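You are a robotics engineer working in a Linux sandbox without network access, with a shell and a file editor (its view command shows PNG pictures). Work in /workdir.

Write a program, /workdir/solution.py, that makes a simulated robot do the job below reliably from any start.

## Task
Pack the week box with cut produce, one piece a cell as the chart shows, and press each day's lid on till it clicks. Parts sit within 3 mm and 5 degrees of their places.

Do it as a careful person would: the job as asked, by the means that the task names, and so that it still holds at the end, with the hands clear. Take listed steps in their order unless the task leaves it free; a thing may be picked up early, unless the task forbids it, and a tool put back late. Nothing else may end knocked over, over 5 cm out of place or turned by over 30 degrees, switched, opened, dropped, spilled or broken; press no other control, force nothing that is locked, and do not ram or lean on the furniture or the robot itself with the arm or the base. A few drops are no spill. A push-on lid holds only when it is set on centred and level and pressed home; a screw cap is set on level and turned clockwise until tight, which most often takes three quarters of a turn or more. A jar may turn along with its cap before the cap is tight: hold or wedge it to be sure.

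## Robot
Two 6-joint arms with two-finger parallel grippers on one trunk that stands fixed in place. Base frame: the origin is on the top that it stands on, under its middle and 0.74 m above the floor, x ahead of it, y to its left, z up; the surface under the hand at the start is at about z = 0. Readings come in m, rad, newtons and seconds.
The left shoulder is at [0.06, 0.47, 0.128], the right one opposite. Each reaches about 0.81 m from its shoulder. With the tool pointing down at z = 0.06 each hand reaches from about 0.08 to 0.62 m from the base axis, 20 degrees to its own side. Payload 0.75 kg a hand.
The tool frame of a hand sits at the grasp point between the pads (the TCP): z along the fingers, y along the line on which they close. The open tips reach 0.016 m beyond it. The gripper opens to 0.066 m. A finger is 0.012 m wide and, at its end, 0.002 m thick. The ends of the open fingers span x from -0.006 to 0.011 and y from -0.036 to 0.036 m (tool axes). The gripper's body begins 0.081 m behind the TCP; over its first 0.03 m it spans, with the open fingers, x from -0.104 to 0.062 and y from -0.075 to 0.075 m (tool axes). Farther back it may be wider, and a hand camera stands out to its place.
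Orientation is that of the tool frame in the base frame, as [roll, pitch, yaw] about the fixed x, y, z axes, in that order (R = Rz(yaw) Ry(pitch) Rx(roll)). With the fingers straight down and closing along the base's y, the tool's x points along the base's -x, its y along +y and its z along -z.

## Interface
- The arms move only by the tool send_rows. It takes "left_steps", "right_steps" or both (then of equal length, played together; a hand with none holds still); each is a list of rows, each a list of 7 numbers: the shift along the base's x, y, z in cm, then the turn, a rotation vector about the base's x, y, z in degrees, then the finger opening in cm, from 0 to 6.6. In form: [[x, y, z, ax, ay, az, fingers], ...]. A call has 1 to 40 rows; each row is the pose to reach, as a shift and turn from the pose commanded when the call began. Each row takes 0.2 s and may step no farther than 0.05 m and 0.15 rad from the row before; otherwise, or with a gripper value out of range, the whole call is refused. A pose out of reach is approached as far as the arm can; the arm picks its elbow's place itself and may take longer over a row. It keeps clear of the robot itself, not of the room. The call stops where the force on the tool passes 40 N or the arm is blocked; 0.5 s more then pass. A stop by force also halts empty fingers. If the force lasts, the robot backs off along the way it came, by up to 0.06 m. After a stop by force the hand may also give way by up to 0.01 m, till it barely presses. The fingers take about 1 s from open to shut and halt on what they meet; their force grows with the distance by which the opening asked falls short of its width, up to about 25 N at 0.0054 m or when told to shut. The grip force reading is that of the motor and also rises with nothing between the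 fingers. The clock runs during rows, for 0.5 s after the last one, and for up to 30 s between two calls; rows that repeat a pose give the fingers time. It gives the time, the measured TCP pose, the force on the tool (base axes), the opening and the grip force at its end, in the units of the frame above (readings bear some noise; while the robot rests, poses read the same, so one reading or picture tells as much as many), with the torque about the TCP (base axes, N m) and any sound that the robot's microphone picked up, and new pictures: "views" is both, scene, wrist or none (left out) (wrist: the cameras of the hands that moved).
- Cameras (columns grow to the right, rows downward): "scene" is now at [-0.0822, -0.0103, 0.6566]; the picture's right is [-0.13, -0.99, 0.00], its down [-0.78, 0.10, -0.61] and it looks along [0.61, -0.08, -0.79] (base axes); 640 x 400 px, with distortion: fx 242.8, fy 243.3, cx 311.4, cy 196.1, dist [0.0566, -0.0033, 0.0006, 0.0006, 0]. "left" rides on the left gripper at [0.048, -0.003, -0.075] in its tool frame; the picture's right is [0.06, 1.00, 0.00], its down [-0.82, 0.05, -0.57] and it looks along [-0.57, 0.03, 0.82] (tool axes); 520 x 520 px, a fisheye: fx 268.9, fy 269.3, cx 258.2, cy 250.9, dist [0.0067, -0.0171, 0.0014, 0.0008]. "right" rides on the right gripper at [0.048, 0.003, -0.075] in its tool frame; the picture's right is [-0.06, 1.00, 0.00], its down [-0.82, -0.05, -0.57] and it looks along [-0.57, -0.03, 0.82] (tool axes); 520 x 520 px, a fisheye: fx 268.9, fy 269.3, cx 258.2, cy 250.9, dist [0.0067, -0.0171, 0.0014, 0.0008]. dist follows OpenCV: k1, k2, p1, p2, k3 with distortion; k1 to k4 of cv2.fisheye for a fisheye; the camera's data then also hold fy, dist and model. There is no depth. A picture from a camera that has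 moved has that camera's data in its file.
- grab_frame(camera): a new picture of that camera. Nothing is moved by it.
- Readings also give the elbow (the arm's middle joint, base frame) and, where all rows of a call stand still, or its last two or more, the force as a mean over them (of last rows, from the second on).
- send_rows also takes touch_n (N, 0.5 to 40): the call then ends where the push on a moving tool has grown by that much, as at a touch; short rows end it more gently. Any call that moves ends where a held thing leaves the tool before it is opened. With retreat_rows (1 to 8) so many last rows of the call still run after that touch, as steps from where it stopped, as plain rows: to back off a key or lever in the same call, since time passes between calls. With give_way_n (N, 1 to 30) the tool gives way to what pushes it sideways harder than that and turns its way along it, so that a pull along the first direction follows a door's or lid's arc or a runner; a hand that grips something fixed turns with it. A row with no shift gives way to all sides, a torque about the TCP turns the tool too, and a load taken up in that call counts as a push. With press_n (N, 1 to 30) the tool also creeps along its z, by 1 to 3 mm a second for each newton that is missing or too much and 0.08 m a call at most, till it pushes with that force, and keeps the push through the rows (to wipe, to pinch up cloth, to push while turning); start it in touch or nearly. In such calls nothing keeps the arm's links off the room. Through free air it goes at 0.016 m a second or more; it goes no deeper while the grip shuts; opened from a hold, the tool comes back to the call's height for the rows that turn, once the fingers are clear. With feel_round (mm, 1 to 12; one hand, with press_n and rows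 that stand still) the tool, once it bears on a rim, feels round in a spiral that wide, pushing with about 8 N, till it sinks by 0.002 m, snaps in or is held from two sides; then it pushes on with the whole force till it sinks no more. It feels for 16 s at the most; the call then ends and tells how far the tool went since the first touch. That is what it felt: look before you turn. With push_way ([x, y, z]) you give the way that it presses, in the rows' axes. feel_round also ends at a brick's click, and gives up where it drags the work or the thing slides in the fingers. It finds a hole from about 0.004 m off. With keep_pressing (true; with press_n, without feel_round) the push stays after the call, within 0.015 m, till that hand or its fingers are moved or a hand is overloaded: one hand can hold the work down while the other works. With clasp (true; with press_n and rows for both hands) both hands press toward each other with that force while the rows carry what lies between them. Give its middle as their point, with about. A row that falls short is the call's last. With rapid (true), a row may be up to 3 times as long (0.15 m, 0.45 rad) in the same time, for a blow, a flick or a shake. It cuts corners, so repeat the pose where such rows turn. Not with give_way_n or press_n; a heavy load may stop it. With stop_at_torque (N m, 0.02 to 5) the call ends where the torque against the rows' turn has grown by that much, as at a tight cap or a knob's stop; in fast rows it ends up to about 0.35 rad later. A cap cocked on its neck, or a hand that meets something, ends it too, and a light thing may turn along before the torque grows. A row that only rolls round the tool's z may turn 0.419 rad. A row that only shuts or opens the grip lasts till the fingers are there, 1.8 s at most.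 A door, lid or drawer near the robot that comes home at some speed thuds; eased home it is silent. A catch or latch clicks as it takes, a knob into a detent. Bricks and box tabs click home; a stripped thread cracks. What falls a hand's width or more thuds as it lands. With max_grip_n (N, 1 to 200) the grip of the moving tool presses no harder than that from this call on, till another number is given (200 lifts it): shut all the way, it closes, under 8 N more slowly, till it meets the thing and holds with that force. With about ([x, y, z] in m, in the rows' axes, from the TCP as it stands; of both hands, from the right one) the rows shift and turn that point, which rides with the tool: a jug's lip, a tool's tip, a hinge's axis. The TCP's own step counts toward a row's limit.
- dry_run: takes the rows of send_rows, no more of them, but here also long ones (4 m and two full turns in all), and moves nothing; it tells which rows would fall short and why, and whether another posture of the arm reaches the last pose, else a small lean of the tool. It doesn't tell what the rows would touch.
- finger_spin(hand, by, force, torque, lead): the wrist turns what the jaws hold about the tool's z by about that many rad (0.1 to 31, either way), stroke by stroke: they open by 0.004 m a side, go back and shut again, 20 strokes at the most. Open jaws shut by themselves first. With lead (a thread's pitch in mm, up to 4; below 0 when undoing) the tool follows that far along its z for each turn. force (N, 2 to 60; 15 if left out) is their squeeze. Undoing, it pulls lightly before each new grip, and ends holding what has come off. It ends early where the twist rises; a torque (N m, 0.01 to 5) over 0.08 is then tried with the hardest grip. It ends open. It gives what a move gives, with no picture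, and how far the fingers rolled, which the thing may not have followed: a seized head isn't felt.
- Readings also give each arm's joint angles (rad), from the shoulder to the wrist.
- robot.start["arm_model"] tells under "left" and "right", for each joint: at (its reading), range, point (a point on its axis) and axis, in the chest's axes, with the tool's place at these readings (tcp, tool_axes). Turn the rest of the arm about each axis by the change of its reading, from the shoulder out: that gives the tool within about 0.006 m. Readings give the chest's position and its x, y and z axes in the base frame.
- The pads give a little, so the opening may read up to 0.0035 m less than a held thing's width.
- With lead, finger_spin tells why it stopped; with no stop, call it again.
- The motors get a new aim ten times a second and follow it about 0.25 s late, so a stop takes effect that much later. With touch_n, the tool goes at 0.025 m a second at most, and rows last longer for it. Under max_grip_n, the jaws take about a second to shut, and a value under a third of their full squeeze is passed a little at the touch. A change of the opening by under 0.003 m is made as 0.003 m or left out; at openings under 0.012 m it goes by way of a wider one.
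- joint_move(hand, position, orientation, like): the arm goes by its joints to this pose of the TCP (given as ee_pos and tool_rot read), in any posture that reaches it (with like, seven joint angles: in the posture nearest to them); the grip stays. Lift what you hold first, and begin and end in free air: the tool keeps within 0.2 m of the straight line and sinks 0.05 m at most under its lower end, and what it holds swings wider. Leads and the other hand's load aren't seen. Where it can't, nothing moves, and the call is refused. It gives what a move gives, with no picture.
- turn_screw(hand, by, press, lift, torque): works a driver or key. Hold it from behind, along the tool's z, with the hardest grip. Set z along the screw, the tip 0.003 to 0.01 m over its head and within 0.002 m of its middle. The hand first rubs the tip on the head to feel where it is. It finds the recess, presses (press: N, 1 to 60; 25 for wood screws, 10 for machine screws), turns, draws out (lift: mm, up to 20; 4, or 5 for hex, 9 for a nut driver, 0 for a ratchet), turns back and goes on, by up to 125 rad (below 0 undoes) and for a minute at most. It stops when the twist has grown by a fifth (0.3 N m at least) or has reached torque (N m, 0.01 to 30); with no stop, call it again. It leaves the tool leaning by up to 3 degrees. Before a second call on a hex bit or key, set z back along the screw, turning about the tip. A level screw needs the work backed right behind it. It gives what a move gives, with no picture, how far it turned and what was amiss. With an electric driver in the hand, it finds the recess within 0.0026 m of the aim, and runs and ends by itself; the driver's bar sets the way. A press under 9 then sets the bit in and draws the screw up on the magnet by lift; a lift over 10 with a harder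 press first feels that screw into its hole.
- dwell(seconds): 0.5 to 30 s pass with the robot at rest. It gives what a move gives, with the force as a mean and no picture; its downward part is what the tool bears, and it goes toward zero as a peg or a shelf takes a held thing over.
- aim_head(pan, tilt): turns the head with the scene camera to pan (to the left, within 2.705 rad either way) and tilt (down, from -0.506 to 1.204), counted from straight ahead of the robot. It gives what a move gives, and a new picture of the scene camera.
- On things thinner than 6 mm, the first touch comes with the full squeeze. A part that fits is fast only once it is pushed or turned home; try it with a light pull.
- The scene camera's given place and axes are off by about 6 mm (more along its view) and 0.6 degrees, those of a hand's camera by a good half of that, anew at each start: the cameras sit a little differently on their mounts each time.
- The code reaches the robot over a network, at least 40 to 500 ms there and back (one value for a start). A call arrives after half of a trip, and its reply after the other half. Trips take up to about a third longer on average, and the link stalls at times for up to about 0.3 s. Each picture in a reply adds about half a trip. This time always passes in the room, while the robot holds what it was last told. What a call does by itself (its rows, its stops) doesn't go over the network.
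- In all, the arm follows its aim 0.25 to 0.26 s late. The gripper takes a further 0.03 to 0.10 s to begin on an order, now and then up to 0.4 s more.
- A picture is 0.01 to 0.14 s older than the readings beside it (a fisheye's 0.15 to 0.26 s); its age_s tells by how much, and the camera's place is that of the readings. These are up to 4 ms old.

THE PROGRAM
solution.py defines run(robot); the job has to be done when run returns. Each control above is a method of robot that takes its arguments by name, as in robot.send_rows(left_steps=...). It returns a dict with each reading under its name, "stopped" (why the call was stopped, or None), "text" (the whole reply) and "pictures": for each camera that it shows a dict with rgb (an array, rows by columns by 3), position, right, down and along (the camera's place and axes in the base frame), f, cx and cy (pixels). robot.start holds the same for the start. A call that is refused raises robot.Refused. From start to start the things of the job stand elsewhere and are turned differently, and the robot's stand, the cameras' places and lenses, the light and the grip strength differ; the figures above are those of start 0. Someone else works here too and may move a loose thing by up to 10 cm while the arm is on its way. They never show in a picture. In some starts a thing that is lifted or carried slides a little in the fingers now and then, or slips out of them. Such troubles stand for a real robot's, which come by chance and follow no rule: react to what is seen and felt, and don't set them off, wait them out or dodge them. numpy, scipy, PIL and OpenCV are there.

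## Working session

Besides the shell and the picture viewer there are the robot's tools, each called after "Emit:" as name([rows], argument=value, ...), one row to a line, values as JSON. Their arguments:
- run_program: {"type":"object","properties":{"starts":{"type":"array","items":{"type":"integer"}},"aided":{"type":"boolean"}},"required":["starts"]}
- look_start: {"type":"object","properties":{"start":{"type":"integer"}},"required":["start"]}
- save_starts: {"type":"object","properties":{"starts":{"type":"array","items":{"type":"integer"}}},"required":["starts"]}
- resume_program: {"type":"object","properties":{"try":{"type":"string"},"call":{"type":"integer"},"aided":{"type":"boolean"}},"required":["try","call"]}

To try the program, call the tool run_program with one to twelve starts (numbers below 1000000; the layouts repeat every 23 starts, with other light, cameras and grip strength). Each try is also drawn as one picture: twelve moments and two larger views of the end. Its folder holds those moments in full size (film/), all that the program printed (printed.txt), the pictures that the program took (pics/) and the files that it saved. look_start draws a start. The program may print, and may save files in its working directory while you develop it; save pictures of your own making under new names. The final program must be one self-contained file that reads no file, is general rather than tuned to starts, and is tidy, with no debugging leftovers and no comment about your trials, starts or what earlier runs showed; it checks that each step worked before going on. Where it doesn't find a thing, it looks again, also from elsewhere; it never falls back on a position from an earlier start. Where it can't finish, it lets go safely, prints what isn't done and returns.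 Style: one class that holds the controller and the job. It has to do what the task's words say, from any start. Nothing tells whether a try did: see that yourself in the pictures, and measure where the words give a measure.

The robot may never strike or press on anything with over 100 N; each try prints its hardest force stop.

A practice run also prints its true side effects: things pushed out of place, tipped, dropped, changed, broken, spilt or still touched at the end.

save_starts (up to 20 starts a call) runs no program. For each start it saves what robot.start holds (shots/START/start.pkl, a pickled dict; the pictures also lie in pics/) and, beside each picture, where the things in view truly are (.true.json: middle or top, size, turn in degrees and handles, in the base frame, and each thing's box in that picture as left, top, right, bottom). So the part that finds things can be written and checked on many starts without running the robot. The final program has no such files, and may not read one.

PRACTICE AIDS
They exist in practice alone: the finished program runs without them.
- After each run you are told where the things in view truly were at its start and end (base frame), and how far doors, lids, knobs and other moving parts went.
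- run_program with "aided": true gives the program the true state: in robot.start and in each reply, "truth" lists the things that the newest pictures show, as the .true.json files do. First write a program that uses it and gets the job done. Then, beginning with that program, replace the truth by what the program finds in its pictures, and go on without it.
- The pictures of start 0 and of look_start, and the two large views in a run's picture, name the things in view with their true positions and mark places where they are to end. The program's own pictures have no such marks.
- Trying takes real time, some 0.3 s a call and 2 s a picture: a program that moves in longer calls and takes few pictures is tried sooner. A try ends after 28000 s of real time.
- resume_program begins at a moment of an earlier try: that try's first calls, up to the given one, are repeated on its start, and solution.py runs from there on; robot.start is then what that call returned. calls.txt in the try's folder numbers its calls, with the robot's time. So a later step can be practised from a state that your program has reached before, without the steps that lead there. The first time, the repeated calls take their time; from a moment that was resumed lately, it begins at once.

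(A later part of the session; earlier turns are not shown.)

```bash
cd /workdir; cat src/a_head.py src/b_consts.py
```

```text
"""Packs the week box as its chart shows and presses each day's lid on.

The arms' readings are some millimetres and degrees off, so the program calibrates both arms and
hand cameras against the box, and goes on doing so with each picture. Every thing is looked at from
nearby just before it is taken. Neither arm spans both the whole tray and the whole box: where no
one hand can do a transfer, the piece is set down on a free spot of the tray for the other hand.

Units are m and rad. A pose is a 4 x 4 matrix in the base frame. A hand's pose is that of the point
between its fingertips, with the tool's axes.
"""
from contextlib import suppress
from itertools import product
from types import SimpleNamespace

import cv2
import numpy as np
from scipy.linalg import block_diag
from scipy.optimize import linear_sum_assignment
from scipy.spatial.transform import Rotation

rad = np.radians

# The robot.
HANDS = ("left", "right")
JOINTS = [0, 1, 3, 4, 5, 6]                         # the six of the seven readings that move
FINGERTIP = np.array([0.003, 0.0, 0.016])           # in the tool frame
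FULL_OPENING = 0.066
KNUCKLES = np.array([(0, 0.034, -0.08), (0, -0.034, -0.08)])        # in the hand's frame
BASE_RADIUS, BASE_HEIGHT = 0.148, 0.17              # the room round an arm's base that they keep out of
SERVO_BIAS = rad([0, -0.72, -0.6, 0, 0, 0])                 # command less reading, before learning
SERVO_SLACK = rad([0.1, 0.65, 0.45, 0.15, 0.15, 0.15])      # half the band in which a joint sticks
SHOULDER_SAG = rad(-3.4)                            # per m of reach
ARM_DOUBT = np.r_[rad([2, 1.5, 1.5, 4, 3, 3]), rad([0.35] * 3), 0.003, 0.003, 0.005]
ARM_DRIFT = np.r_[rad([0.02, 0.03, 0.03, 0.04, 0.05, 0.04]), np.zeros(6)]
PICTURE_DOUBT = np.r_[rad([0.1] * 3), [0.0004] * 3]

# The box. Its frame lies under the middle of the cells, x to the back and y towards Monday.
DAYS = ("Monday", "Tuesday", "Wednesday", "Thursday", "Friday")
DAY_HUES = (0, 28, 125, 212, 278)                   # degrees: labels, lids and chart columns
ROWS = ("front", "middle", "back")
DAY_PITCH, ROW_PITCH, CELL_HALF = 0.066, 0.061, 0.029
BOX_OUTLINE = (-0.1167, 0.0947, -0.1658, 0.1658)
BOX_CELLS = (-0.092, 0.092, -0.162, 0.162)
BOX_LABEL = (-0.1142, -0.0967, -0.0251, 0.0251)
BOX_TOP, DIVIDER_TOP, CELL_FLOOR = 0.060, 0.053, 0.003
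BOX_DOUBT, BOX_DRIFT = np.array([0.02, 0.02, 0.06]), np.array([0.0002, 0.0002, 0.001])

# A lid. Its frame lies under the middle of its plug, x along it.
LID_OUTLINE = (-0.0944, 0.0944, -0.0323, 0.0323)
LID_WINDOW = (0.0357, 0.066, -0.0212, 0.0212)
LID_PLUG, LID_PLATE = 0.0054, 0.0074
HANDLE_LENGTH, HANDLE_WIDTH = 0.055, 0.012


class Setback(Exception):
    """A step went wrong, and may be tried again."""


class GiveUp(Exception):
    """The job can't go on."""


# ---------------------------------------------------------------- geometry

def pose(rotation=np.eye(3), position=(0, 0, 0)):
    result = np.eye(4)
    result[:3, :3], result[:3, 3] = rotation, position
    return result


def turn(vector):
    return cv2.Rodrigues(np.array(vector, float))[0]


def twist(six):
    """The pose with this rotation vector and shift."""
    return pose(turn(six[:3]), six[3:6])


def flat(x, y, yaw, z=0.0):
    return pose(turn([0, 0, yaw]), [x, y, z])


def shifted(frame, x=0.0, y=0.0, z=0.0):
    return pose(frame[:3, :3], frame[:3, 3] + [x, y, z])


def apply(frame, points):
    return np.asarray(points) @ frame[:3, :3].T + frame[:3, 3]


def inverse(frame):
    return pose(frame[:3, :3].T, -frame[:3, :3].T @ frame[:3, 3])


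def difference(a, b):
    """The turn and shift, in base axes, that take pose b to pose a."""
    return np.r_[Rotation.from_matrix(a[:3, :3] @ b[:3, :3].T).as_rotvec(), a[:3, 3] - b[:3, 3]]


def waypoints(start, goal, step, angle):
    """The poses on the straight way from start to goal, no more than this shift and turn apart."""
    way = difference(goal, start)
    count = int(max(np.linalg.norm(way[3:]) / step, np.linalg.norm(way[:3]) / angle)) + 1
    return [pose(turn(part[:3]) @ start[:3, :3], start[:3, 3] + part[3:])
            for part in np.arange(1, count + 1)[:, None] / count * way]


def yaw_of(frame):
    return np.arctan2(frame[1, 0], frame[0, 0])


def wrap(angle, period=2 * np.pi):
    return (angle + period / 2) % period - period / 2


def orthonormal(columns):
    u, _, vt = np.linalg.svd(np.array(columns, float).T)
    return u @ vt


def updated(state, doubt, own, values, covariance):
    """A state and its covariance, given the new values and covariance of a part of it."""
    prior = doubt[np.ix_(own, own)]
    gain = doubt[:, own] @ np.linalg.inv(prior)
    return state + gain @ (values - state[own]), doubt - gain @ (prior - covariance) @ gain.T


def hand_pose(position, heading, tilt=0.0):
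    """Fingers down, closing across the heading, their tips leaning towards it by tilt."""
    return pose(turn([0, 0, heading]) @ turn([0, -tilt, 0]) @ np.diag([-1.0, 1.0, -1.0]), position)


def drawn_back(frame, z):
    """A hand's pose drawn back along its fingers to this height."""
    return frame @ pose(position=[0, 0, (z - frame[2, 3]) / frame[2, 2]])


def at_height(frame, z):
    return shifted(frame, z=z - frame[2, 3])


def forward(arm, angles):
    """The hand's pose at these joint angles, and its Jacobian."""
    frame, axes, points = np.eye(4), [], []
    for axis, point, angle in zip(arm.axes, arm.points, angles - arm.zero):
        axes.append(frame[:3, :3] @ axis)
        points.append(apply(frame, point))
        rotation = turn(axis * angle)
        frame = frame @ pose(rotation, point - rotation @ point)
    frame = frame @ arm.home
    return frame, np.hstack([axes, np.cross(axes, frame[:3, 3] - np.array(points))]).T


def backward(arm, goal, seed):
    """The joint angles near seed that give this pose, or None."""
    angles = np.array(seed, float)
    for _ in range(40):
        frame, jacobian = forward(arm, angles)
        error = difference(goal, frame)
        if np.abs(error).max() < 1e-5:
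            return angles
        step = np.linalg.solve(jacobian.T @ jacobian + 1e-6 * np.eye(6), jacobian.T @ error)
        angles += step / max(1.0, np.abs(step).max() / 0.4)
    return None


# ---------------------------------------------------------------- pictures

def make_view(picture, frame=None):
    """A picture with its lens, its camera's pose and a mask of the pixels that show the room."""
    if frame is None:
        frame = pose(orthonormal([picture[k] for k in ("right", "down", "along")]), picture["position"])
    view = SimpleNamespace(
        rgb=np.ascontiguousarray(picture["rgb"]), frame=frame, dist=np.array(picture["dist"]),
        focal=np.array([picture["f"], picture["fy"]]), centre=np.array([picture["cx"], picture["cy"]]),
        fisheye=picture["model"] == "fisheye")
    view.log = cv2.GaussianBlur(np.log(view.rgb.astype(np.float32) + 40), (0, 0), 0.7)
    view.chroma = 1.5 * (view.log - view.log.mean(2, keepdims=True))
    view.mask = np.zeros(view.rgb.shape[:2], np.float32)
    view.mask[3:-3, 3:-3] = 1
    if view.fisheye:
        rows, columns = np.indices(view.mask.shape)
        view.mask *= np.hypot(columns - view.centre[0], rows - view.centre[1]) < view.focal[0]
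    view.lens_mask = view.mask.copy()
    return view


def lens(view, points):
    """The pixels of points given in the camera's frame."""
    k = view.dist
    if view.fisheye:
        radius = np.hypot(points[..., 0], points[..., 1]) + 1e-12
        angle = np.minimum(np.arctan2(radius, points[..., 2]), 1.6)
        a2 = angle * angle
        bent = angle * (1 + a2 * (k[0] + a2 * (k[1] + a2 * (k[2] + a2 * k[3]))))
        return points[..., :2] * (bent / radius)[..., None] * view.focal + view.centre
    x, y = (np.clip(points[..., i] / np.maximum(points[..., 2], 1e-3), -2, 2) for i in (0, 1))
    r2 = x * x + y * y
    gain = 1 + r2 * (k[0] + r2 * (k[1] + r2 * k[4]))
    bent = np.stack([x * gain + 2 * k[2] * x * y + k[3] * (r2 + 2 * x * x),
                     y * gain + k[2] * (r2 + 2 * y * y) + 2 * k[3] * x * y], -1)
    return bent * view.focal + view.centre


def project(view, points):
    return lens(view, apply(inverse(view.frame), points))


def sample(image, pixels):
    """The image's values at an array of pixels; zero outside it."""
    grid = pixels.astype(np.float32).reshape(len(pixels), -1, 2)
    return cv2.remap(image, grid, None, cv2.INTER_LINEAR).reshape(pixels.shape[:-1] + image.shape[2:])


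def plane_points(bounds, step, z=0.0):
    x, y = np.meshgrid(np.arange(bounds[0], bounds[1] + step / 2, step),
                       np.arange(bounds[2], bounds[3] + step / 2, step), indexing="ij")
    return np.stack([x, y, np.full_like(x, z)], -1)


def hide(view, points):
    """Masks what lies behind the hull of these points, given in the camera's frame."""
    hull = cv2.convexHull(np.int32(lens(view, points).reshape(-1, 2)))
    cv2.fillConvexPoly(view.mask, hull, 0)
    cv2.polylines(view.mask, [hull], True, 0, 5)


def hue_and_saturation(rgb):
    hsv = cv2.cvtColor(np.float32(rgb).reshape(len(rgb), -1, 3) / 255, cv2.COLOR_RGB2HSV).reshape(rgb.shape)
    return hsv[..., 0], hsv[..., 1]


def day_colours(rgb):
    """How much each pixel looks like each day's colour, from 0 to 1."""
    hue, saturation = hue_and_saturation(rgb)
    hue = hue - 22 * ramp(np.float32(rgb[..., 1]), 128, 255) * ramp(np.float32(rgb[..., 0]), 235, 255)      # strong light turns red to yellow
    return [np.exp(-0.5 * (wrap(hue - own, 360) / width) ** 2) * np.clip((saturation - 0.1) / 0.3, 0, 1)
            for own, width in zip(DAY_HUES, (12, 12, 25, 20, 25))]


def scan(view, images, templates, bounds, step, frames, reach):
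    """Slides templates, drawn over bounds, along the xy plane of each frame by up to reach.

    Gives the best score and the pose at which it was met."""
    area = np.array(bounds) + np.array([-1, 1, -1, 1]) * np.ceil(np.repeat(reach, 2) / step) * step
    points, best = plane_points(area, step), (-np.inf, None)
    images = [np.float32(image * view.mask) for image in images]
    for frame in frames:
        pixels = project(view, apply(frame, points))
        scores = sum(cv2.matchTemplate(sample(image, pixels), np.float32(template), cv2.TM_CCORR)
                     for image, template in zip(images, templates))
        if scores.max() > best[0]:
            i, j = np.unravel_index(scores.argmax(), scores.shape)
            best = scores.max(), frame @ flat(area[0] - bounds[0] + i * step, area[2] - bounds[2] + j * step, 0)
    return best


def inside(points, bounds, margin=0.0):
    return ((points[..., 0] > bounds[0] - margin) & (points[..., 0] < bounds[1] + margin)
            & (points[..., 1] > bounds[2] - margin) & (points[..., 1] < bounds[3] + margin))


def balanced(plus, minus):
    """A template that gives the mean over one region less that over another."""
    return plus / plus.sum() - minus / minus.sum()


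# ---------------------------------------------------------------- edge models
# An edge model is an array [point, (place, direction along the edge, towards its darker side), xyz].

def edge(start, end, darker, step=0.004):
    start, end = np.array(start, float), np.array(end, float)
    length = np.linalg.norm(end - start)
    return np.array([[place, (end - start) / length, darker]
                     for place in np.linspace(start, end, max(2, int(length / step) + 1))])


def rectangle(bounds, z, outward, corner, y=0.0, step=0.004):
    x0, x1, y0, y1 = np.array(bounds) + [0, 0, y, y]
    return np.concatenate([
        edge((x0, y0 + corner, z), (x0, y1 - corner, z), (-outward, 0, 0), step),
        edge((x1, y0 + corner, z), (x1, y1 - corner, z), (outward, 0, 0), step),
        edge((x0 + corner, y0, z), (x1 - corner, y0, z), (0, -outward, 0), step),
        edge((x0 + corner, y1, z), (x1 - corner, y1, z), (0, outward, 0), step)])


def day_y(day):
    return (2 - day) * DAY_PITCH


def box_edges(closed):
    outline = rectangle(BOX_OUTLINE, BOX_TOP, 1, 0.006)
    for day in closed:
        outline = outline[~inside(outline[:, 0] - [0, day_y(day), 0], LID_OUTLINE, 0.004)]
    parts = [outline] + [rectangle(BOX_LABEL, BOX_TOP, -1, 0.002, day_y(day), 0.003) for day in range(len(DAYS))]
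    for y in (day_y(day) for day in range(len(DAYS)) if day not in closed):
        parts.append(rectangle((-0.09, 0.09, -CELL_HALF, CELL_HALF), BOX_TOP, -1, 0.005, y))
        for middle in (-ROW_PITCH / 2, ROW_PITCH / 2):
            for side in (-1, 1):
                x = middle + side * 0.00155
                parts.append(edge((x, y - 0.02, DIVIDER_TOP), (x, y + 0.02, DIVIDER_TOP), (side, 0, 0)))
    return np.concatenate(parts)


def lid_edges(y=0.0, z=0.0):
    window = rectangle(LID_WINDOW, LID_PLATE + z, 1, 0.004, y, 0.003)
    return np.concatenate([rectangle(LID_OUTLINE, LID_PLATE + z, -1, 0.006, y), window, window * [-1, 1, 1]])


def finger_lines(opening, side, z):
    """A finger's two outlines in the hand's camera, at z behind its tip, in the hand's frame."""
    z = np.asarray(z, float)
    return (np.stack([-0.0041 - 0.367 * z, side * (opening / 2 - 0.0001 + 0.103 * z), -z], -1),
            np.stack([0.0057 + 0.198 * z, side * (opening / 2 + 0.002 + 0.44 * z), -z], -1))


def finger_edges(opening):
    parts = []
    for side in (-1, 1):
        far, near = finger_lines(opening, side, [0.004, 0.041, 0.056])
        tip = side * opening / 2
        parts += [edge(far[0], far[2], (1, 0, 0), 0.0025), edge(near[0], near[1], (-1, 0, 0), 0.0025),
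                  edge((-0.0025, tip, 0.0002), (0.0035, tip, 0.0002), (0, 0, -1), 0.0008)]
    return np.concatenate(parts)


def seek_edges(view, image, mask, model, frame, span):
    """Seeks a model's edges across their expected places; frame is the model's pose in the camera.

    In a grey image an edge must darken the model's way, in a colour image it may be any change.
    Gives, per point, the offset in pixels, the edge's strength, whether it is in view, and how the
    offset changes with a twist of the model in its own frame."""
    places = model[:, 0]
    pixels = lens(view, apply(frame, places))
    slopes = np.stack([lens(view, apply(frame, places + 1e-5 * axis)) - pixels for axis in np.eye(3)], -1) / 1e-5
    along, darker = (np.einsum("nij,nj->ni", slopes, model[:, k]) for k in (1, 2))
    across = np.stack([along[:, 1], -along[:, 0]], 1) / (np.linalg.norm(along, axis=1, keepdims=True) + 1e-9)
    across *= np.where((across * darker).sum(1) < 0, -1, 1)[:, None]
    steps = np.arange(-np.ceil(2.5 * span) - 1, np.ceil(2.5 * span) + 1.1, 0.5)
    line = pixels[:, None] + steps[None, :, None] * across[:, None]
    profile = sample(image, line)
    change = profile[:, :-2] - profile[:, 2:]
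    if change.ndim == 3:
        change = np.sqrt((change ** 2).mean(2))
    steps, shown = steps[2:-2], sample(mask, line)[:, 2:-2] > 0.99
    before, here, after = change[:, :-2], change[:, 1:-1], change[:, 2:]
    peak = (here >= before) & (here > after) & shown
    best = np.argmax(peak * np.minimum(here, 0.2) * np.exp(-0.5 * (steps / span) ** 2), axis=1)
    a, b, c, found = (array[np.arange(len(best)), best] for array in (before, here, after, peak))
    offsets = steps[best] + 0.5 * np.clip(0.5 * (a - c) / np.minimum(a - 2 * b + c, -1e-6), -1, 1)
    in_view = shown[:, len(steps) // 2]
    gradient = np.einsum("ni,nij->nj", across, slopes)
    return (offsets, found * in_view * np.clip((b - 0.015) / 0.06, 0, 1), in_view,
            np.hstack([np.cross(places, gradient), gradient]))


def align(view, parts, place, mean, covariance, spans, guess=None):
    """Fits parameters, with this prior, so that the parts' edges lie on those of the picture.

    parts are (image, mask, edge model); place(parameters) gives their poses in the camera. Bright
    things bloom, so each part's edges may also lie off by a common amount. Gives the parameters,
    their covariance, and for each part how many points lie on an edge and how many are in view."""
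    count, blooms = len(mean), np.eye(len(parts))
    values = np.r_[mean if guess is None else guess, np.zeros(len(parts))]
    mean, prior = np.r_[mean, np.zeros(len(parts))], block_diag(np.linalg.inv(covariance), blooms / 0.5 ** 2)
    for span in spans:
        frames = place(values[:count])
        nudged = [place(values[:count] + 1e-6 * unit) for unit in np.eye(count)]
        found = []
        for k, (part, frame) in enumerate(zip(parts, frames)):
            offsets, strength, in_view, slopes = seek_edges(view, *part, frame, span)
            changes = np.array([inverse(frame) @ other[k] for other in nudged])
            chain = changes[:, [2, 0, 1, 0, 1, 2], [1, 2, 0, 3, 3, 3]].T / 1e-6
            owner = np.full(len(offsets), k)
            found.append((offsets - values[count + k], strength, in_view, np.hstack([slopes @ chain, blooms[owner]]), owner))
        offsets, strength, in_view, jacobian, owner = map(np.concatenate, zip(*found))
        step = np.zeros(len(values))
        for softness in (0.9, 0.8, 0.7, 0.6, 0.5, 0.5):
            weights = strength / (1 + ((offsets - jacobian @ step) / (span * softness)) ** 2) ** 2
            weights = weights / max(1.0, span / 2) ** 2
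            information = jacobian.T @ (jacobian * weights[:, None]) + prior
            step = np.linalg.solve(information, jacobian.T @ (weights * offsets) - prior @ (values - mean))
        values += step
    on_edge = strength * (np.abs(offsets - jacobian @ step) < 1.2)
    support = [(on_edge[owner == k].sum(), in_view[owner == k].sum()) for k in range(len(parts))]
    return values[:count], np.linalg.inv(information)[:count, :count], support


def agreement(view, part, frame):
    """How well a part at this pose in the camera explains the picture's edges."""
    offsets, strength, in_view, _ = seek_edges(view, *part, frame, 2)
    return (strength * (np.abs(offsets) < 2)).sum() - 0.3 * in_view.sum()


def scan_for_box(view, around, reach, yaws, closed=()):
    """The box's rough pose, by its white top, darker cells and coloured labels."""
    step = 0.003
    bounds = np.array(BOX_OUTLINE) + [-0.009, 0.009, -0.009, 0.009]
    points = plane_points(bounds, step)
    columns = [inside(points - [0, day_y(day), 0], (-0.09, 0.09, -CELL_HALF, CELL_HALF)) for day in range(len(DAYS))]
    labels = [inside(points - [0, day_y(day), 0], BOX_LABEL) for day in range(len(DAYS))]
    for day in closed:
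        on_lid = points - [0, day_y(day), 0]
        labels[day] |= inside(on_lid, LID_OUTLINE) & ~inside(np.abs(on_lid), LID_WINDOW)
    top = inside(points, BOX_OUTLINE) & ~np.any(columns + labels, axis=0)
    beside = (cv2.dilate(np.uint8(top), np.ones((5, 5))) > 0) & ~top
    white = view.log.min(2)
    contrast = np.clip((white - cv2.GaussianBlur(white, (0, 0), 8)) / 0.15, -1, 1)
    templates = [balanced(top, beside)] + [(0.5 if day in closed else 0.15) * balanced(label, ~label if day in closed else top)
                                           for day, label in enumerate(labels)]
    frames = [around @ flat(0, 0, yaw, BOX_TOP) for yaw in yaws]
    score, frame = scan(view, [contrast] + day_colours(view.rgb), templates, bounds, step, frames, reach)
    return score, shifted(frame, z=-BOX_TOP)


CALIBRATION_POSES = {   # x, y, z, heading, tilt in the box's frame
    "right": [(0, 0, 0.22, 0, 10), (0, 0.03, 0.14, -60, 0), (0, -0.08, 0.12, 0, 0), (0.03, 0, 0.15, 50, -5),
              (0, 0.02, 0.20, 90, 15), (-0.04, 0.11, 0.11, 90, 10)],
    "left": [(0, 0.15, 0.20, -90, 25), (0, 0.16, 0.12, -90, 10), (-0.04, 0.15, 0.15, -30, 5),
             (-0.04, 0.14, 0.13, -130, 10), (0, 0.22, 0.11, -90, 25)]}

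# The produce's colours, from shade to glare. For each of these levels of green: the least and the most by
# which red exceeds green, the same for green over blue (in hundredths of a log), and how usual that level is.
GREEN_LEVELS = (40, 110, 200, 238)
PRODUCE_COLOURS = {
    "apple": ((32, 72, 0, 50, 0.9), (26, 62, 8, 50, 1), (0, 28, 0, 42, 0.9), (-3, 6, -14, 28, 0.55)),
    "carrot": ((33, 66, 18, 92, 0.9), (34, 60, 32, 96, 1), (6, 30, 16, 60, 1), (-2, 8, -8, 40, 0.35)),
    "cucumber": ((-18, -3, 20, 43, 0.3), (-17, -3, 20, 43, 0.9), (-10, -1, 8, 35, 1), (-5, 2, -14, 26, 0.85)),
    "kale": ((-55, -8, 5, 85, 1), (-50, -6, 2, 80, 1), (-40, -6, 2, 70, 0.6), (-30, -6, 2, 50, 0)),
    "pineapple": ((9, 32, 44, 112, 0.6), (8, 31, 42, 115, 1), (0, 17, 35, 108, 1), (-2, 6, 2, 85, 0.8)),
    "apple flesh": ((8, 22, 38, 57, 0.9), (8, 20, 38, 56, 1), (5, 15, 30, 48, 1), (-2, 5, -10, 28, 0.55)),
    "carrot end": ((33, 66, 18, 92, 0.9), (30, 60, 32, 96, 1), (4, 30, 15, 60, 1), (-2, 8, -10, 45, 0.7))}
COLOURS = list(PRODUCE_COLOURS)
KINDS = COLOURS[:5]
DIRECTIONS, BORDER = 12, 120        # of the feature maps
TRAY_FLOOR = 0.004
TRAY_OUTLINE, TRAY_FLAT, TRAY_RIM = (-0.176, 0.176, -0.127, 0.127), (-0.156, 0.156, -0.107, 0.107), 0.02

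# The chart. Its frame lies at the middle of the card's foot, x up the card and y towards Monday.
CHART_LEAN = rad(28)
CHART_COLUMNS = 0.126 - 0.0715 * np.arange(len(DAYS))
CHART_HEADING = (0.019, 0.051, -0.034, 0.034)
CHART_ROWS = np.array([0.0865, 0.158, 0.230])

PARKING = {"left": (0.24, 0.38, 0.23), "right": (0.24, -0.42, 0.23)}
TRAVEL_HEIGHT = 0.10                # of empty fingertips
CARRY_HEIGHT = BOX_TOP + 0.018      # of a carried piece's underside
TILTS = rad([0, 6, 12, 18, 24, -10, -20])
PRODUCE_GRIP, LID_GRIP = 15, 25      # newtons
TOUCHES = (15, 18, 18, 18, 18)      # newtons; the tray is thin
TABLE, TERRAIN_STEP = (0.0, 0.8, -0.7, 0.6), 0.002
RELAY_COST, AWKWARD, HOPELESS = 6, 12, 40       # costs of plans
LOOK_HEIGHT = 0.08                  # of the fingertips, above what a piece lies on
LID_OPENING = 0.03
LID_CARRY = 0.097                   # the height of a carried lid's underside
LID_PUSH = 30                       # newtons
LID_NUDGES = ((0, 0), (0, 0), (0.002, 0), (-0.002, 0), (0, 0.002), (0, -0.002))
```

```bash
cd /workdir; cat src/b_pieces.py src/b_things.py
```

```text
# ---------------------------------------------------------------- produce

def piece_shapes():
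    """The ways in which the pieces can lie. The fingers close along y; the first way of a kind is its usual one."""
    around = np.linspace(0, 2 * np.pi, 20, endpoint=False)
    along, over = (grid.ravel() for grid in np.meshgrid(np.linspace(0, np.pi, 13), np.linspace(0, 1, 13)))

    def ball(x, y, z, sweep, fullness=1.0):
        radius = np.abs(np.sin(along)) ** fullness
        return np.stack([x * np.cos(along), y * radius * np.cos(over * sweep), z * radius * np.sin(over * sweep)], 1)

    def rod(*ends):
        return np.vstack([np.stack([0 * around + x, r * np.cos(around), r * np.sin(around)], 1) for x, r in ends])

    def resting(points, turned):
        points = points @ Rotation.from_euler("xyz", turned, degrees=True).as_matrix().T
        return points - np.r_[(points.min(0) + points.max(0))[:2] / 2, points[:, 2].min()]

    def lying(kind, points, turned, symmetry, grip_height, held_width=None, is_round=False, rolls=0, colour=None):
        points = resting(points, turned)
        return SimpleNamespace(kind=kind, points=points, held=resting(points, (rolls, 0, 0)), size=np.ptp(points, axis=0),
                               symmetry=symmetry, grip_height=grip_height, usual=held_width is not None,
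                               held_width=held_width, is_round=is_round, play=0.011 if kind == "apple" else 0.015,
                               colour=DIRECTIONS + COLOURS.index(colour or kind))

    apple = ball(0.0265, 0.028, 0.029, rad(116), 0.68)
    carrot = rod((-0.0217, 0.0163), (0.0217, 0.015))
    cucumber = rod((0, 0.02), (0.033, 0.02))[:, [1, 2, 0]]
    cucumber[20:] += [0.0046, 0, 0] - cucumber[20:, :1] * [0, 0, 0.275]
    pineapple = np.array([(-21.5, -12.3, 0), (22.5, -13.3, 0), (4, -17.3, 41.5), (-20, -16.3, 40.5),
                          (-21.5, 16.8, 0), (21, 19.3, 0), (4, 16.3, 37.5), (-20, 15.3, 34.5)]) / 1000
    return [lying("apple", apple, (0, 0, 0), 1, 0.0, 0.0255, rolls=-26),
            lying("apple", apple, (-148, 0, 0), 2, 0.008, colour="apple flesh"),
            lying("apple", apple, (-129, 0, 0), 1, 0.008, colour="apple flesh"),
            lying("carrot", carrot, (0, 0, 0), 2, 0.008, 0.031),
            lying("carrot", carrot, (0, -90, 0), 0, 0.025, is_round=True, colour="carrot end"),
            lying("cucumber", cucumber, (0, 0, 0), 1, 0.019, 0.040, is_round=True),
            lying("cucumber", cucumber, (0, 82, 90), 2, 0.018),
            lying("kale", ball(0.023, 0.0175, 0.018, 2 * np.pi), (0, 0, 0), 2, 0.013, 0.0335),
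            lying("pineapple", pineapple, (0, 0, 0), 1, 0.022, 0.0335),
            lying("pineapple", pineapple, (0, -90, 0), 1, 0.018),
            lying("pineapple", pineapple, (0, 113, 0), 1, 0.018),
            lying("pineapple", pineapple, (84, 0, 0), 1, 0.018),
            lying("pineapple", pineapple, (-86, 0, 0), 1, 0.018),
            lying("pineapple", pineapple, (188, 0, 0), 1, 0.018)]


SHAPES = piece_shapes()


def ramp(values, low, high):
    return np.clip((values - low) / (high - low), 0, 1)


def produce_colours(rgb):
    """How much each pixel of a white-balanced picture looks like each colour of the produce, from 0 to 1."""
    log = 100 * np.log(rgb + 12)
    red, yellow, level = log[..., 0] - log[..., 1], log[..., 1] - log[..., 2], np.uint8(np.minimum(rgb[..., 1], 255))
    colours = []
    for rows in PRODUCE_COLOURS.values():
        *limits, usual = (np.float32(np.interp(np.arange(256), GREEN_LEVELS, column))[level] for column in zip(*rows))
        colours.append(usual * ramp(np.minimum(red - limits[0], limits[1] - red), -6, 0)
                       * ramp(np.minimum(yellow - limits[2], limits[3] - yellow), -12, 0))
    return colours


def feature_maps(view):
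    """Maps of sharp edges by direction, then of each kind's colour, with a border around the picture."""
    if not hasattr(view, "features"):
        image = view.log @ np.float32([[0.5, 0.9, 0.4], [0.5, -0.9, 0.4], [0.5, 0, -0.8]])
        gx, gy = (cv2.Sobel(image, cv2.CV_32F, k, 1 - k, scale=1 / 8) for k in (1, 0))
        xx, xy, yy = ((a * b).sum(2) for a, b in ((gx, gx), (gx, gy), (gy, gy)))
        background = cv2.medianBlur(np.uint8(np.minimum(np.sqrt(xx + yy) * 1000, 255)), 11) / np.float32(1000)
        maps = []
        for angle in np.arange(DIRECTIONS, dtype=np.float32) * np.pi / DIRECTIONS:
            c, s = np.cos(angle), np.sin(angle)
            across = np.maximum(c * c * xx + 2 * c * s * xy + s * s * yy, 0)
            sharp = np.sqrt(across) - np.sqrt(np.maximum(xx + yy - across, 0)) - 0.8 * background
            maps.append(cv2.GaussianBlur(cv2.dilate(ramp(sharp, 0.004, 0.04), np.ones((3, 3))), (0, 0), 1))
        colours = produce_colours(cv2.GaussianBlur(view.rgb / view.white, (0, 0), 1))
        xx, xy, yy = (cv2.GaussianBlur(each, (0, 0), 2) for each in (xx, xy, yy))
        frilly = np.sqrt(np.maximum(xx + yy - np.hypot(xx - yy, 2 * xy), 0) / 2)
        colours[COLOURS.index("kale")] *= ramp(frilly - np.median(frilly[view.mask > 0]), 0.005, 0.021)
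        maps += [cv2.GaussianBlur(colour, (0, 0), 2) for colour in colours]
        view.features = np.pad(np.float32(np.array(maps) * view.mask), ((0, 0), (BORDER, BORDER), (BORDER, BORDER)))
    return view.features


def piece_probes(view, shape, frame):
    """The feature map and pixel of each probe for a piece at this pose: 40 on its outline, 35 in it, 20 around it."""
    hull = cv2.convexHull(np.float32(project(view, apply(frame, shape.points))))[:, 0]
    hull = np.vstack([hull, hull[:1]])
    way = np.r_[0, np.cumsum(np.linalg.norm(np.diff(hull, axis=0), axis=1))]
    outline = np.stack([np.interp(np.arange(40) / 40 * way[-1], way, hull[:, k]) for k in (0, 1)], 1)
    along = np.roll(outline, -1, 0) - np.roll(outline, 1, 0)
    directions = np.int32(np.round(np.arctan2(along[:, 0], -along[:, 1]) / np.pi * DIRECTIONS)) % DIRECTIONS
    middle = outline.mean(0)
    rings = [middle + (outline[::every] - middle) * scale for every, scale in ((1, 1), (2, 0.87), (4, 0.6), (8, 0.3), (2, 1.2))]
    return np.r_[directions, np.full(55, shape.colour)], np.vstack(rings)


def match_scores(view, shape, frame, shifts):
    """How well a view shows a shape at this pose, moved over the table by each of these shifts."""
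    features, (maps, probes) = feature_maps(view), piece_probes(view, shape, frame)
    pixels = project(view, apply(frame, [0, 0, shape.size[2] / 2]) + 0.001 * np.eye(3, k=-1))
    steps = np.int32(np.round(np.clip(shifts @ (pixels[1:] - pixels[0]) / 0.001, -50, 50)))
    columns, rows = np.int32(np.round(np.clip(probes + BORDER, 50, np.array(features.shape[:0:-1]) - 51))).T
    values = features.take(np.ravel_multi_index((maps, rows, columns), features.shape)[:, None] + steps @ [1, features.shape[2]])
    all_round = np.sqrt(values[:40].reshape(8, 5, -1).mean(1)).mean(0) ** 2
    colour = np.maximum(values[40:75].mean(0) - 0.5 * values[75:].mean(0), 0)
    by_edge = 0.15 if shape.kind == "kale" else 0.6
    return all_round ** by_edge * colour ** (1 - by_edge) * (1 if shape.usual else 0.9)


def match_piece(views, shape, frames, reach):
    """The best match in these views of a shape at one of these poses, moved by up to reach."""
    shifts = plane_points((-reach, reach, -reach, reach), min(reach / 8, 0.0014)).reshape(-1, 3)[:, :2]
    scores = np.mean([[match_scores(view, shape, frame, shifts) for frame in frames] for view in views], axis=0)
    frame, shift = np.unravel_index(scores.argmax(), scores.shape)
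    return SimpleNamespace(shape=shape, kind=shape.kind, score=scores.max(), frame=shifted(frames[frame], *shifts[shift]),
                           is_examined=len(views) > 1)


def fit_piece(views, shape, place, reach):
    """The best match of a shape that rests within reach of this place."""
    yaws = np.arange(0, 360 / shape.symmetry, 15) if shape.symmetry else [0]
    return match_piece(views, shape, [flat(place[0], place[1], rad(yaw), place[2]) for yaw in yaws], reach)


def refine_piece(views, piece):
    turns = (0, -5, 5, -10, 10) if piece.shape.symmetry else (0,)
    return match_piece(views, piece.shape, [piece.frame @ flat(0, 0, rad(by)) for by in turns], 0.004)


def best_piece(views, shapes, place, reach):
    return max((refine_piece(views, fit_piece(views, shape, place, reach)) for shape in shapes), key=lambda each: each.score)


def shapes_of(kind):
    return [shape for shape in SHAPES if shape.kind == kind]


def in_view(view, points):
    return sample(view.mask, project(view, np.reshape(points, (-1, 3)))) > 0.99


def find_pieces(view, places, shapes):
    """The pieces that rest near these places, the clearest first."""
    features, found = feature_maps(view), []
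    for place in places[in_view(view, places + [0, 0, 0.02])]:
        probes = np.clip(project(view, place + plane_points((-0.025, 0.025, -0.025, 0.025), 0.005, 0.02)), -BORDER, None)
        for shape in shapes:
            if sample(features[shape.colour], probes + BORDER).mean() > 0.05:
                piece = fit_piece([view], shape, place, 0.022)
                if piece.score > 0.25:
                    found.append(refine_piece([view], piece))
    return distinct([piece for piece in found if piece.score > 0.3])


def distance(a, b):
    return np.linalg.norm(a[:2, 3] - b[:2, 3])


def overlap(*pieces):
    """The area, in square mm, that two matches share."""
    outlines = [cv2.convexHull(np.float32(apply(piece.frame, piece.shape.points)[:, :2] * 1000)) for piece in pieces]
    return cv2.intersectConvexConvex(*outlines)[0]


def distinct(pieces):
    """The best of each group of matches that overlap."""
    kept = []
    for piece in sorted(pieces, key=lambda each: -each.score):
        if all(overlap(piece, other) < 130 for other in kept):
            kept.append(piece)
    return kept


# ---------------------------------------------------------------- tray, lids and chart

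def warmth(view):
    """A grey picture in which the table is light and the steel tray dark."""
    return view.log[..., 0] - view.log[..., 2]


def scan_for_tray(view, around, reach):
    """The tray's rough pose, by its grey rim on the table."""
    step = 0.004
    bounds = np.array(TRAY_OUTLINE) + [-0.016, 0.016, -0.016, 0.016]
    points = plane_points(bounds, step)
    tray = inside(points, TRAY_OUTLINE)
    frames = [around @ flat(0, 0, yaw, TRAY_RIM) for yaw in rad(np.arange(-30, 31, 3))]
    grey = ramp(warmth(view), 0.45, 0.2) * ramp(view.log.min(2), 5.5, 5.2) - ramp(warmth(view), 0.25, 0.5)
    score, frame = scan(view, [grey], [balanced(tray & ~inside(points, TRAY_OUTLINE, -0.016), ~tray)], bounds, step, frames, reach)
    return score, shifted(frame, z=-TRAY_RIM)


def fit_flat(view, image, model, guess, doubt, spans):
    """Fits the place of a level thing. Gives its pose and the share of its edges that were seen."""
    values, _, [(on_edge, in_view)] = align(
        view, [(image, view.mask, model)], lambda at: [inverse(view.frame) @ guess @ flat(*at)],
        np.zeros(len(doubt)), np.diag(np.square(doubt)), spans)
    return guess @ flat(*values), on_edge / max(in_view, 0.4 * len(model))


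def fit_tray(view, guess):
    return fit_flat(view, warmth(view), rectangle(TRAY_OUTLINE, TRAY_RIM, -1, 0.025), guess, (0.01, 0.01, 0.04), (6, 4, 3, 2))


def lid_colour(view, day):
    """How much each pixel looks like this day's lid. The orange one is told from the wood by its saturation."""
    colour, saturation = day_colours(view.rgb)[day], hue_and_saturation(view.rgb)[1]
    wood = colour * view.mask > 0.5
    if DAYS[day] == "Tuesday" and wood.any():
        return colour * ramp(saturation - np.median(saturation[wood]), 0.07, 0.18)
    return colour


def scan_for_lid(view, day, around, reach, yaws):
    """A lid's rough pose at the height of around, by its colour, outline and windows."""
    step = 0.003
    bounds = np.array(LID_OUTLINE) + [-0.012, 0.012, -0.012, 0.012]
    points = plane_points(bounds, step)
    plate = inside(points, LID_OUTLINE) & ~inside(np.abs(points), LID_WINDOW)
    frames = [around @ flat(0, 0, yaw, LID_PLATE) for yaw in yaws]
    score, frame = scan(view, [lid_colour(view, day)], [balanced(plate, ~plate)], bounds, step, frames, reach)
    return score, shifted(frame, z=-LID_PLATE)


def fit_lid(view, mask, guess, doubt, spans):
    """Fits a lid's pose in the base frame. Gives it and the share of its edges that were seen."""
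    model = lid_edges()
    values, _, [(on_edge, in_view)] = align(
        view, [(view.chroma, mask, model)], lambda at: [inverse(view.frame) @ guess @ twist(at)],
        np.zeros(6), np.diag(np.square(doubt)), spans)
    return guess @ twist(values), on_edge / max(in_view, 0.3 * len(model))


def find_lid(view, day, around, reach, turns):
    """The pose of a lid that lies near this one, or None. One that has fallen may lie higher, lower or aslant."""
    score, rough = scan_for_lid(view, day, around, (reach, reach), rad(turns))
    if score < 0.2:
        return None
    lid, share = fit_lid(view, view.mask, rough, (0.01, 0.01, 0.05, 0.005, 0.005, 0.003), (5, 3, 2, 1.5))
    if share < 0.8:
        eye = view.frame[:3, 3]
        for z, (roll, pitch) in product((0.005, 0.03, 0.06), ((0, 0), (-0.4, 0), (0.4, 0), (0, -0.3), (0, 0.3))):
            place = eye + (rough[:3, 3] - eye) * (z - eye[2]) / (rough[2, 3] - eye[2])
            guess = flat(*place[:2], yaw_of(rough), z) @ twist([roll, pitch, 0, 0, 0, 0])
            other = fit_lid(view, view.mask, guess, (0.15, 0.15, 0.1, 0.01, 0.01, 0.015), (12, 8, 5, 3, 2, 1.5))
            lid, share = max((lid, share), other, key=lambda fit: fit[1])
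    return lid if share > 0.55 else None


def scan_for_chart(view, around, reach, yaws):
    """The chart's pose, by the coloured headings and frames of its columns."""
    step = 0.003
    bounds = (0.009, 0.279, -0.204, 0.171)
    points, templates = plane_points(bounds, step), []
    for y in CHART_COLUMNS:
        cells = np.any([inside(points - [x, y, 0], (-0.031, 0.031, -0.0295, 0.0295)) for x in CHART_ROWS], axis=0)
        column = inside(points - [0, y, 0], (CHART_HEADING[0], 0.267, *CHART_HEADING[2:]))
        templates.append(balanced(column & ~cells, (inside(points - [0, y, 0], (0, 1, -0.045, 0.045)) & ~column) | cells))
    leaning = pose(turn([0, CHART_LEAN - np.pi / 2, 0]))
    frames = [around @ flat(x, 0, yaw) @ leaning for x in np.arange(-reach[0], reach[0] + 0.001, 0.01) for yaw in yaws]
    return scan(view, day_colours(view.rgb), templates, bounds, step, frames, (0.009, reach[1]))


def chart_icons():
    """The chart's pictures of each kind, a pixel a millimetre."""
    icons = {kind: np.full((45, 53, 3), (240, 238, 230), np.uint8) for kind in KINDS}
    cv2.ellipse(icons["apple"], (26, 14), (24, 23), 0, 0, 180, (215, 60, 50), -1)
    cv2.ellipse(icons["apple"], (26, 14), (20, 19), 0, 0, 180, (250, 235, 175), -1)
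    cv2.rectangle(icons["carrot"], (4, 9), (48, 35), (240, 135, 45), -1)
    cv2.circle(icons["cucumber"], (26, 22), 20, (140, 195, 80), -1)
    cv2.circle(icons["cucumber"], (26, 22), 17, (225, 238, 185), -1)
    cv2.circle(icons["kale"], (26, 22), 20, (55, 130, 60), -1)
    cv2.fillConvexPoly(icons["pineapple"], np.int32([(7, 6), (45, 6), (39, 39), (13, 39)]), (248, 215, 60))
    return [cv2.GaussianBlur(np.log(np.float32(icon) + 40), (0, 0), 1.5) for icon in icons.values()]


def read_icons(view, chart):
    """How well each kind's icon matches each cell of the chart: [day, row, kind], zero where it is hidden."""
    matches, icons = np.zeros((len(DAYS), len(ROWS), len(KINDS))), chart_icons()
    opponents = np.float32([[0.33, 1, 0.4], [0.33, -1, 0.4], [0.33, 0, -0.8]])
    for day, row in np.ndindex(matches.shape[:2]):
        points = plane_points((-0.027, 0.027, -0.031, 0.031), 0.001)[::-1, ::-1] + [CHART_ROWS[row] + 0.0075, CHART_COLUMNS[day], 0]
        pixels = project(view, apply(chart, points))
        if sample(view.mask, pixels).min() > 0.99:
            patch = sample(view.log, pixels) @ opponents
            matches[day, row] = [cv2.matchTemplate(patch, icon @ opponents, cv2.TM_CCOEFF_NORMED).max() for icon in icons]
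    return matches


# ---------------------------------------------------------------- the gripper's room

def gripper_points(opening):
    """Points on the outside of the fingers and of the gripper's body, in the hand's frame."""
    behind = np.linspace(0, 0.06, 9)
    fingers = [np.stack([x, side * (opening / 2 + thick), -behind], 1)
               for side in (-1, 1) for x in (-0.005 - 0.367 * behind, 0 * behind, 0.006 + 0.198 * behind)
               for thick in (0 * behind, 0.003 + 0.44 * behind)]
    return np.vstack(fingers + [plane_points((-0.107, 0.062, -0.075, 0.075), 0.0185, -0.093).reshape(-1, 3)])


def depth_in_cell(heading, width, off_centre):
    """How far below the rim the fingertips may go to let go of a piece of this width."""
    c, s = np.sort(np.abs([np.cos(heading), np.sin(heading)]))[::-1]
    room = CELL_HALF - 0.001 - off_centre - c * (width / 2 + 0.0045) - s * 0.006
    return np.clip(room / (0.44 * c + 0.3 * s), 0.003, 0.022)
```

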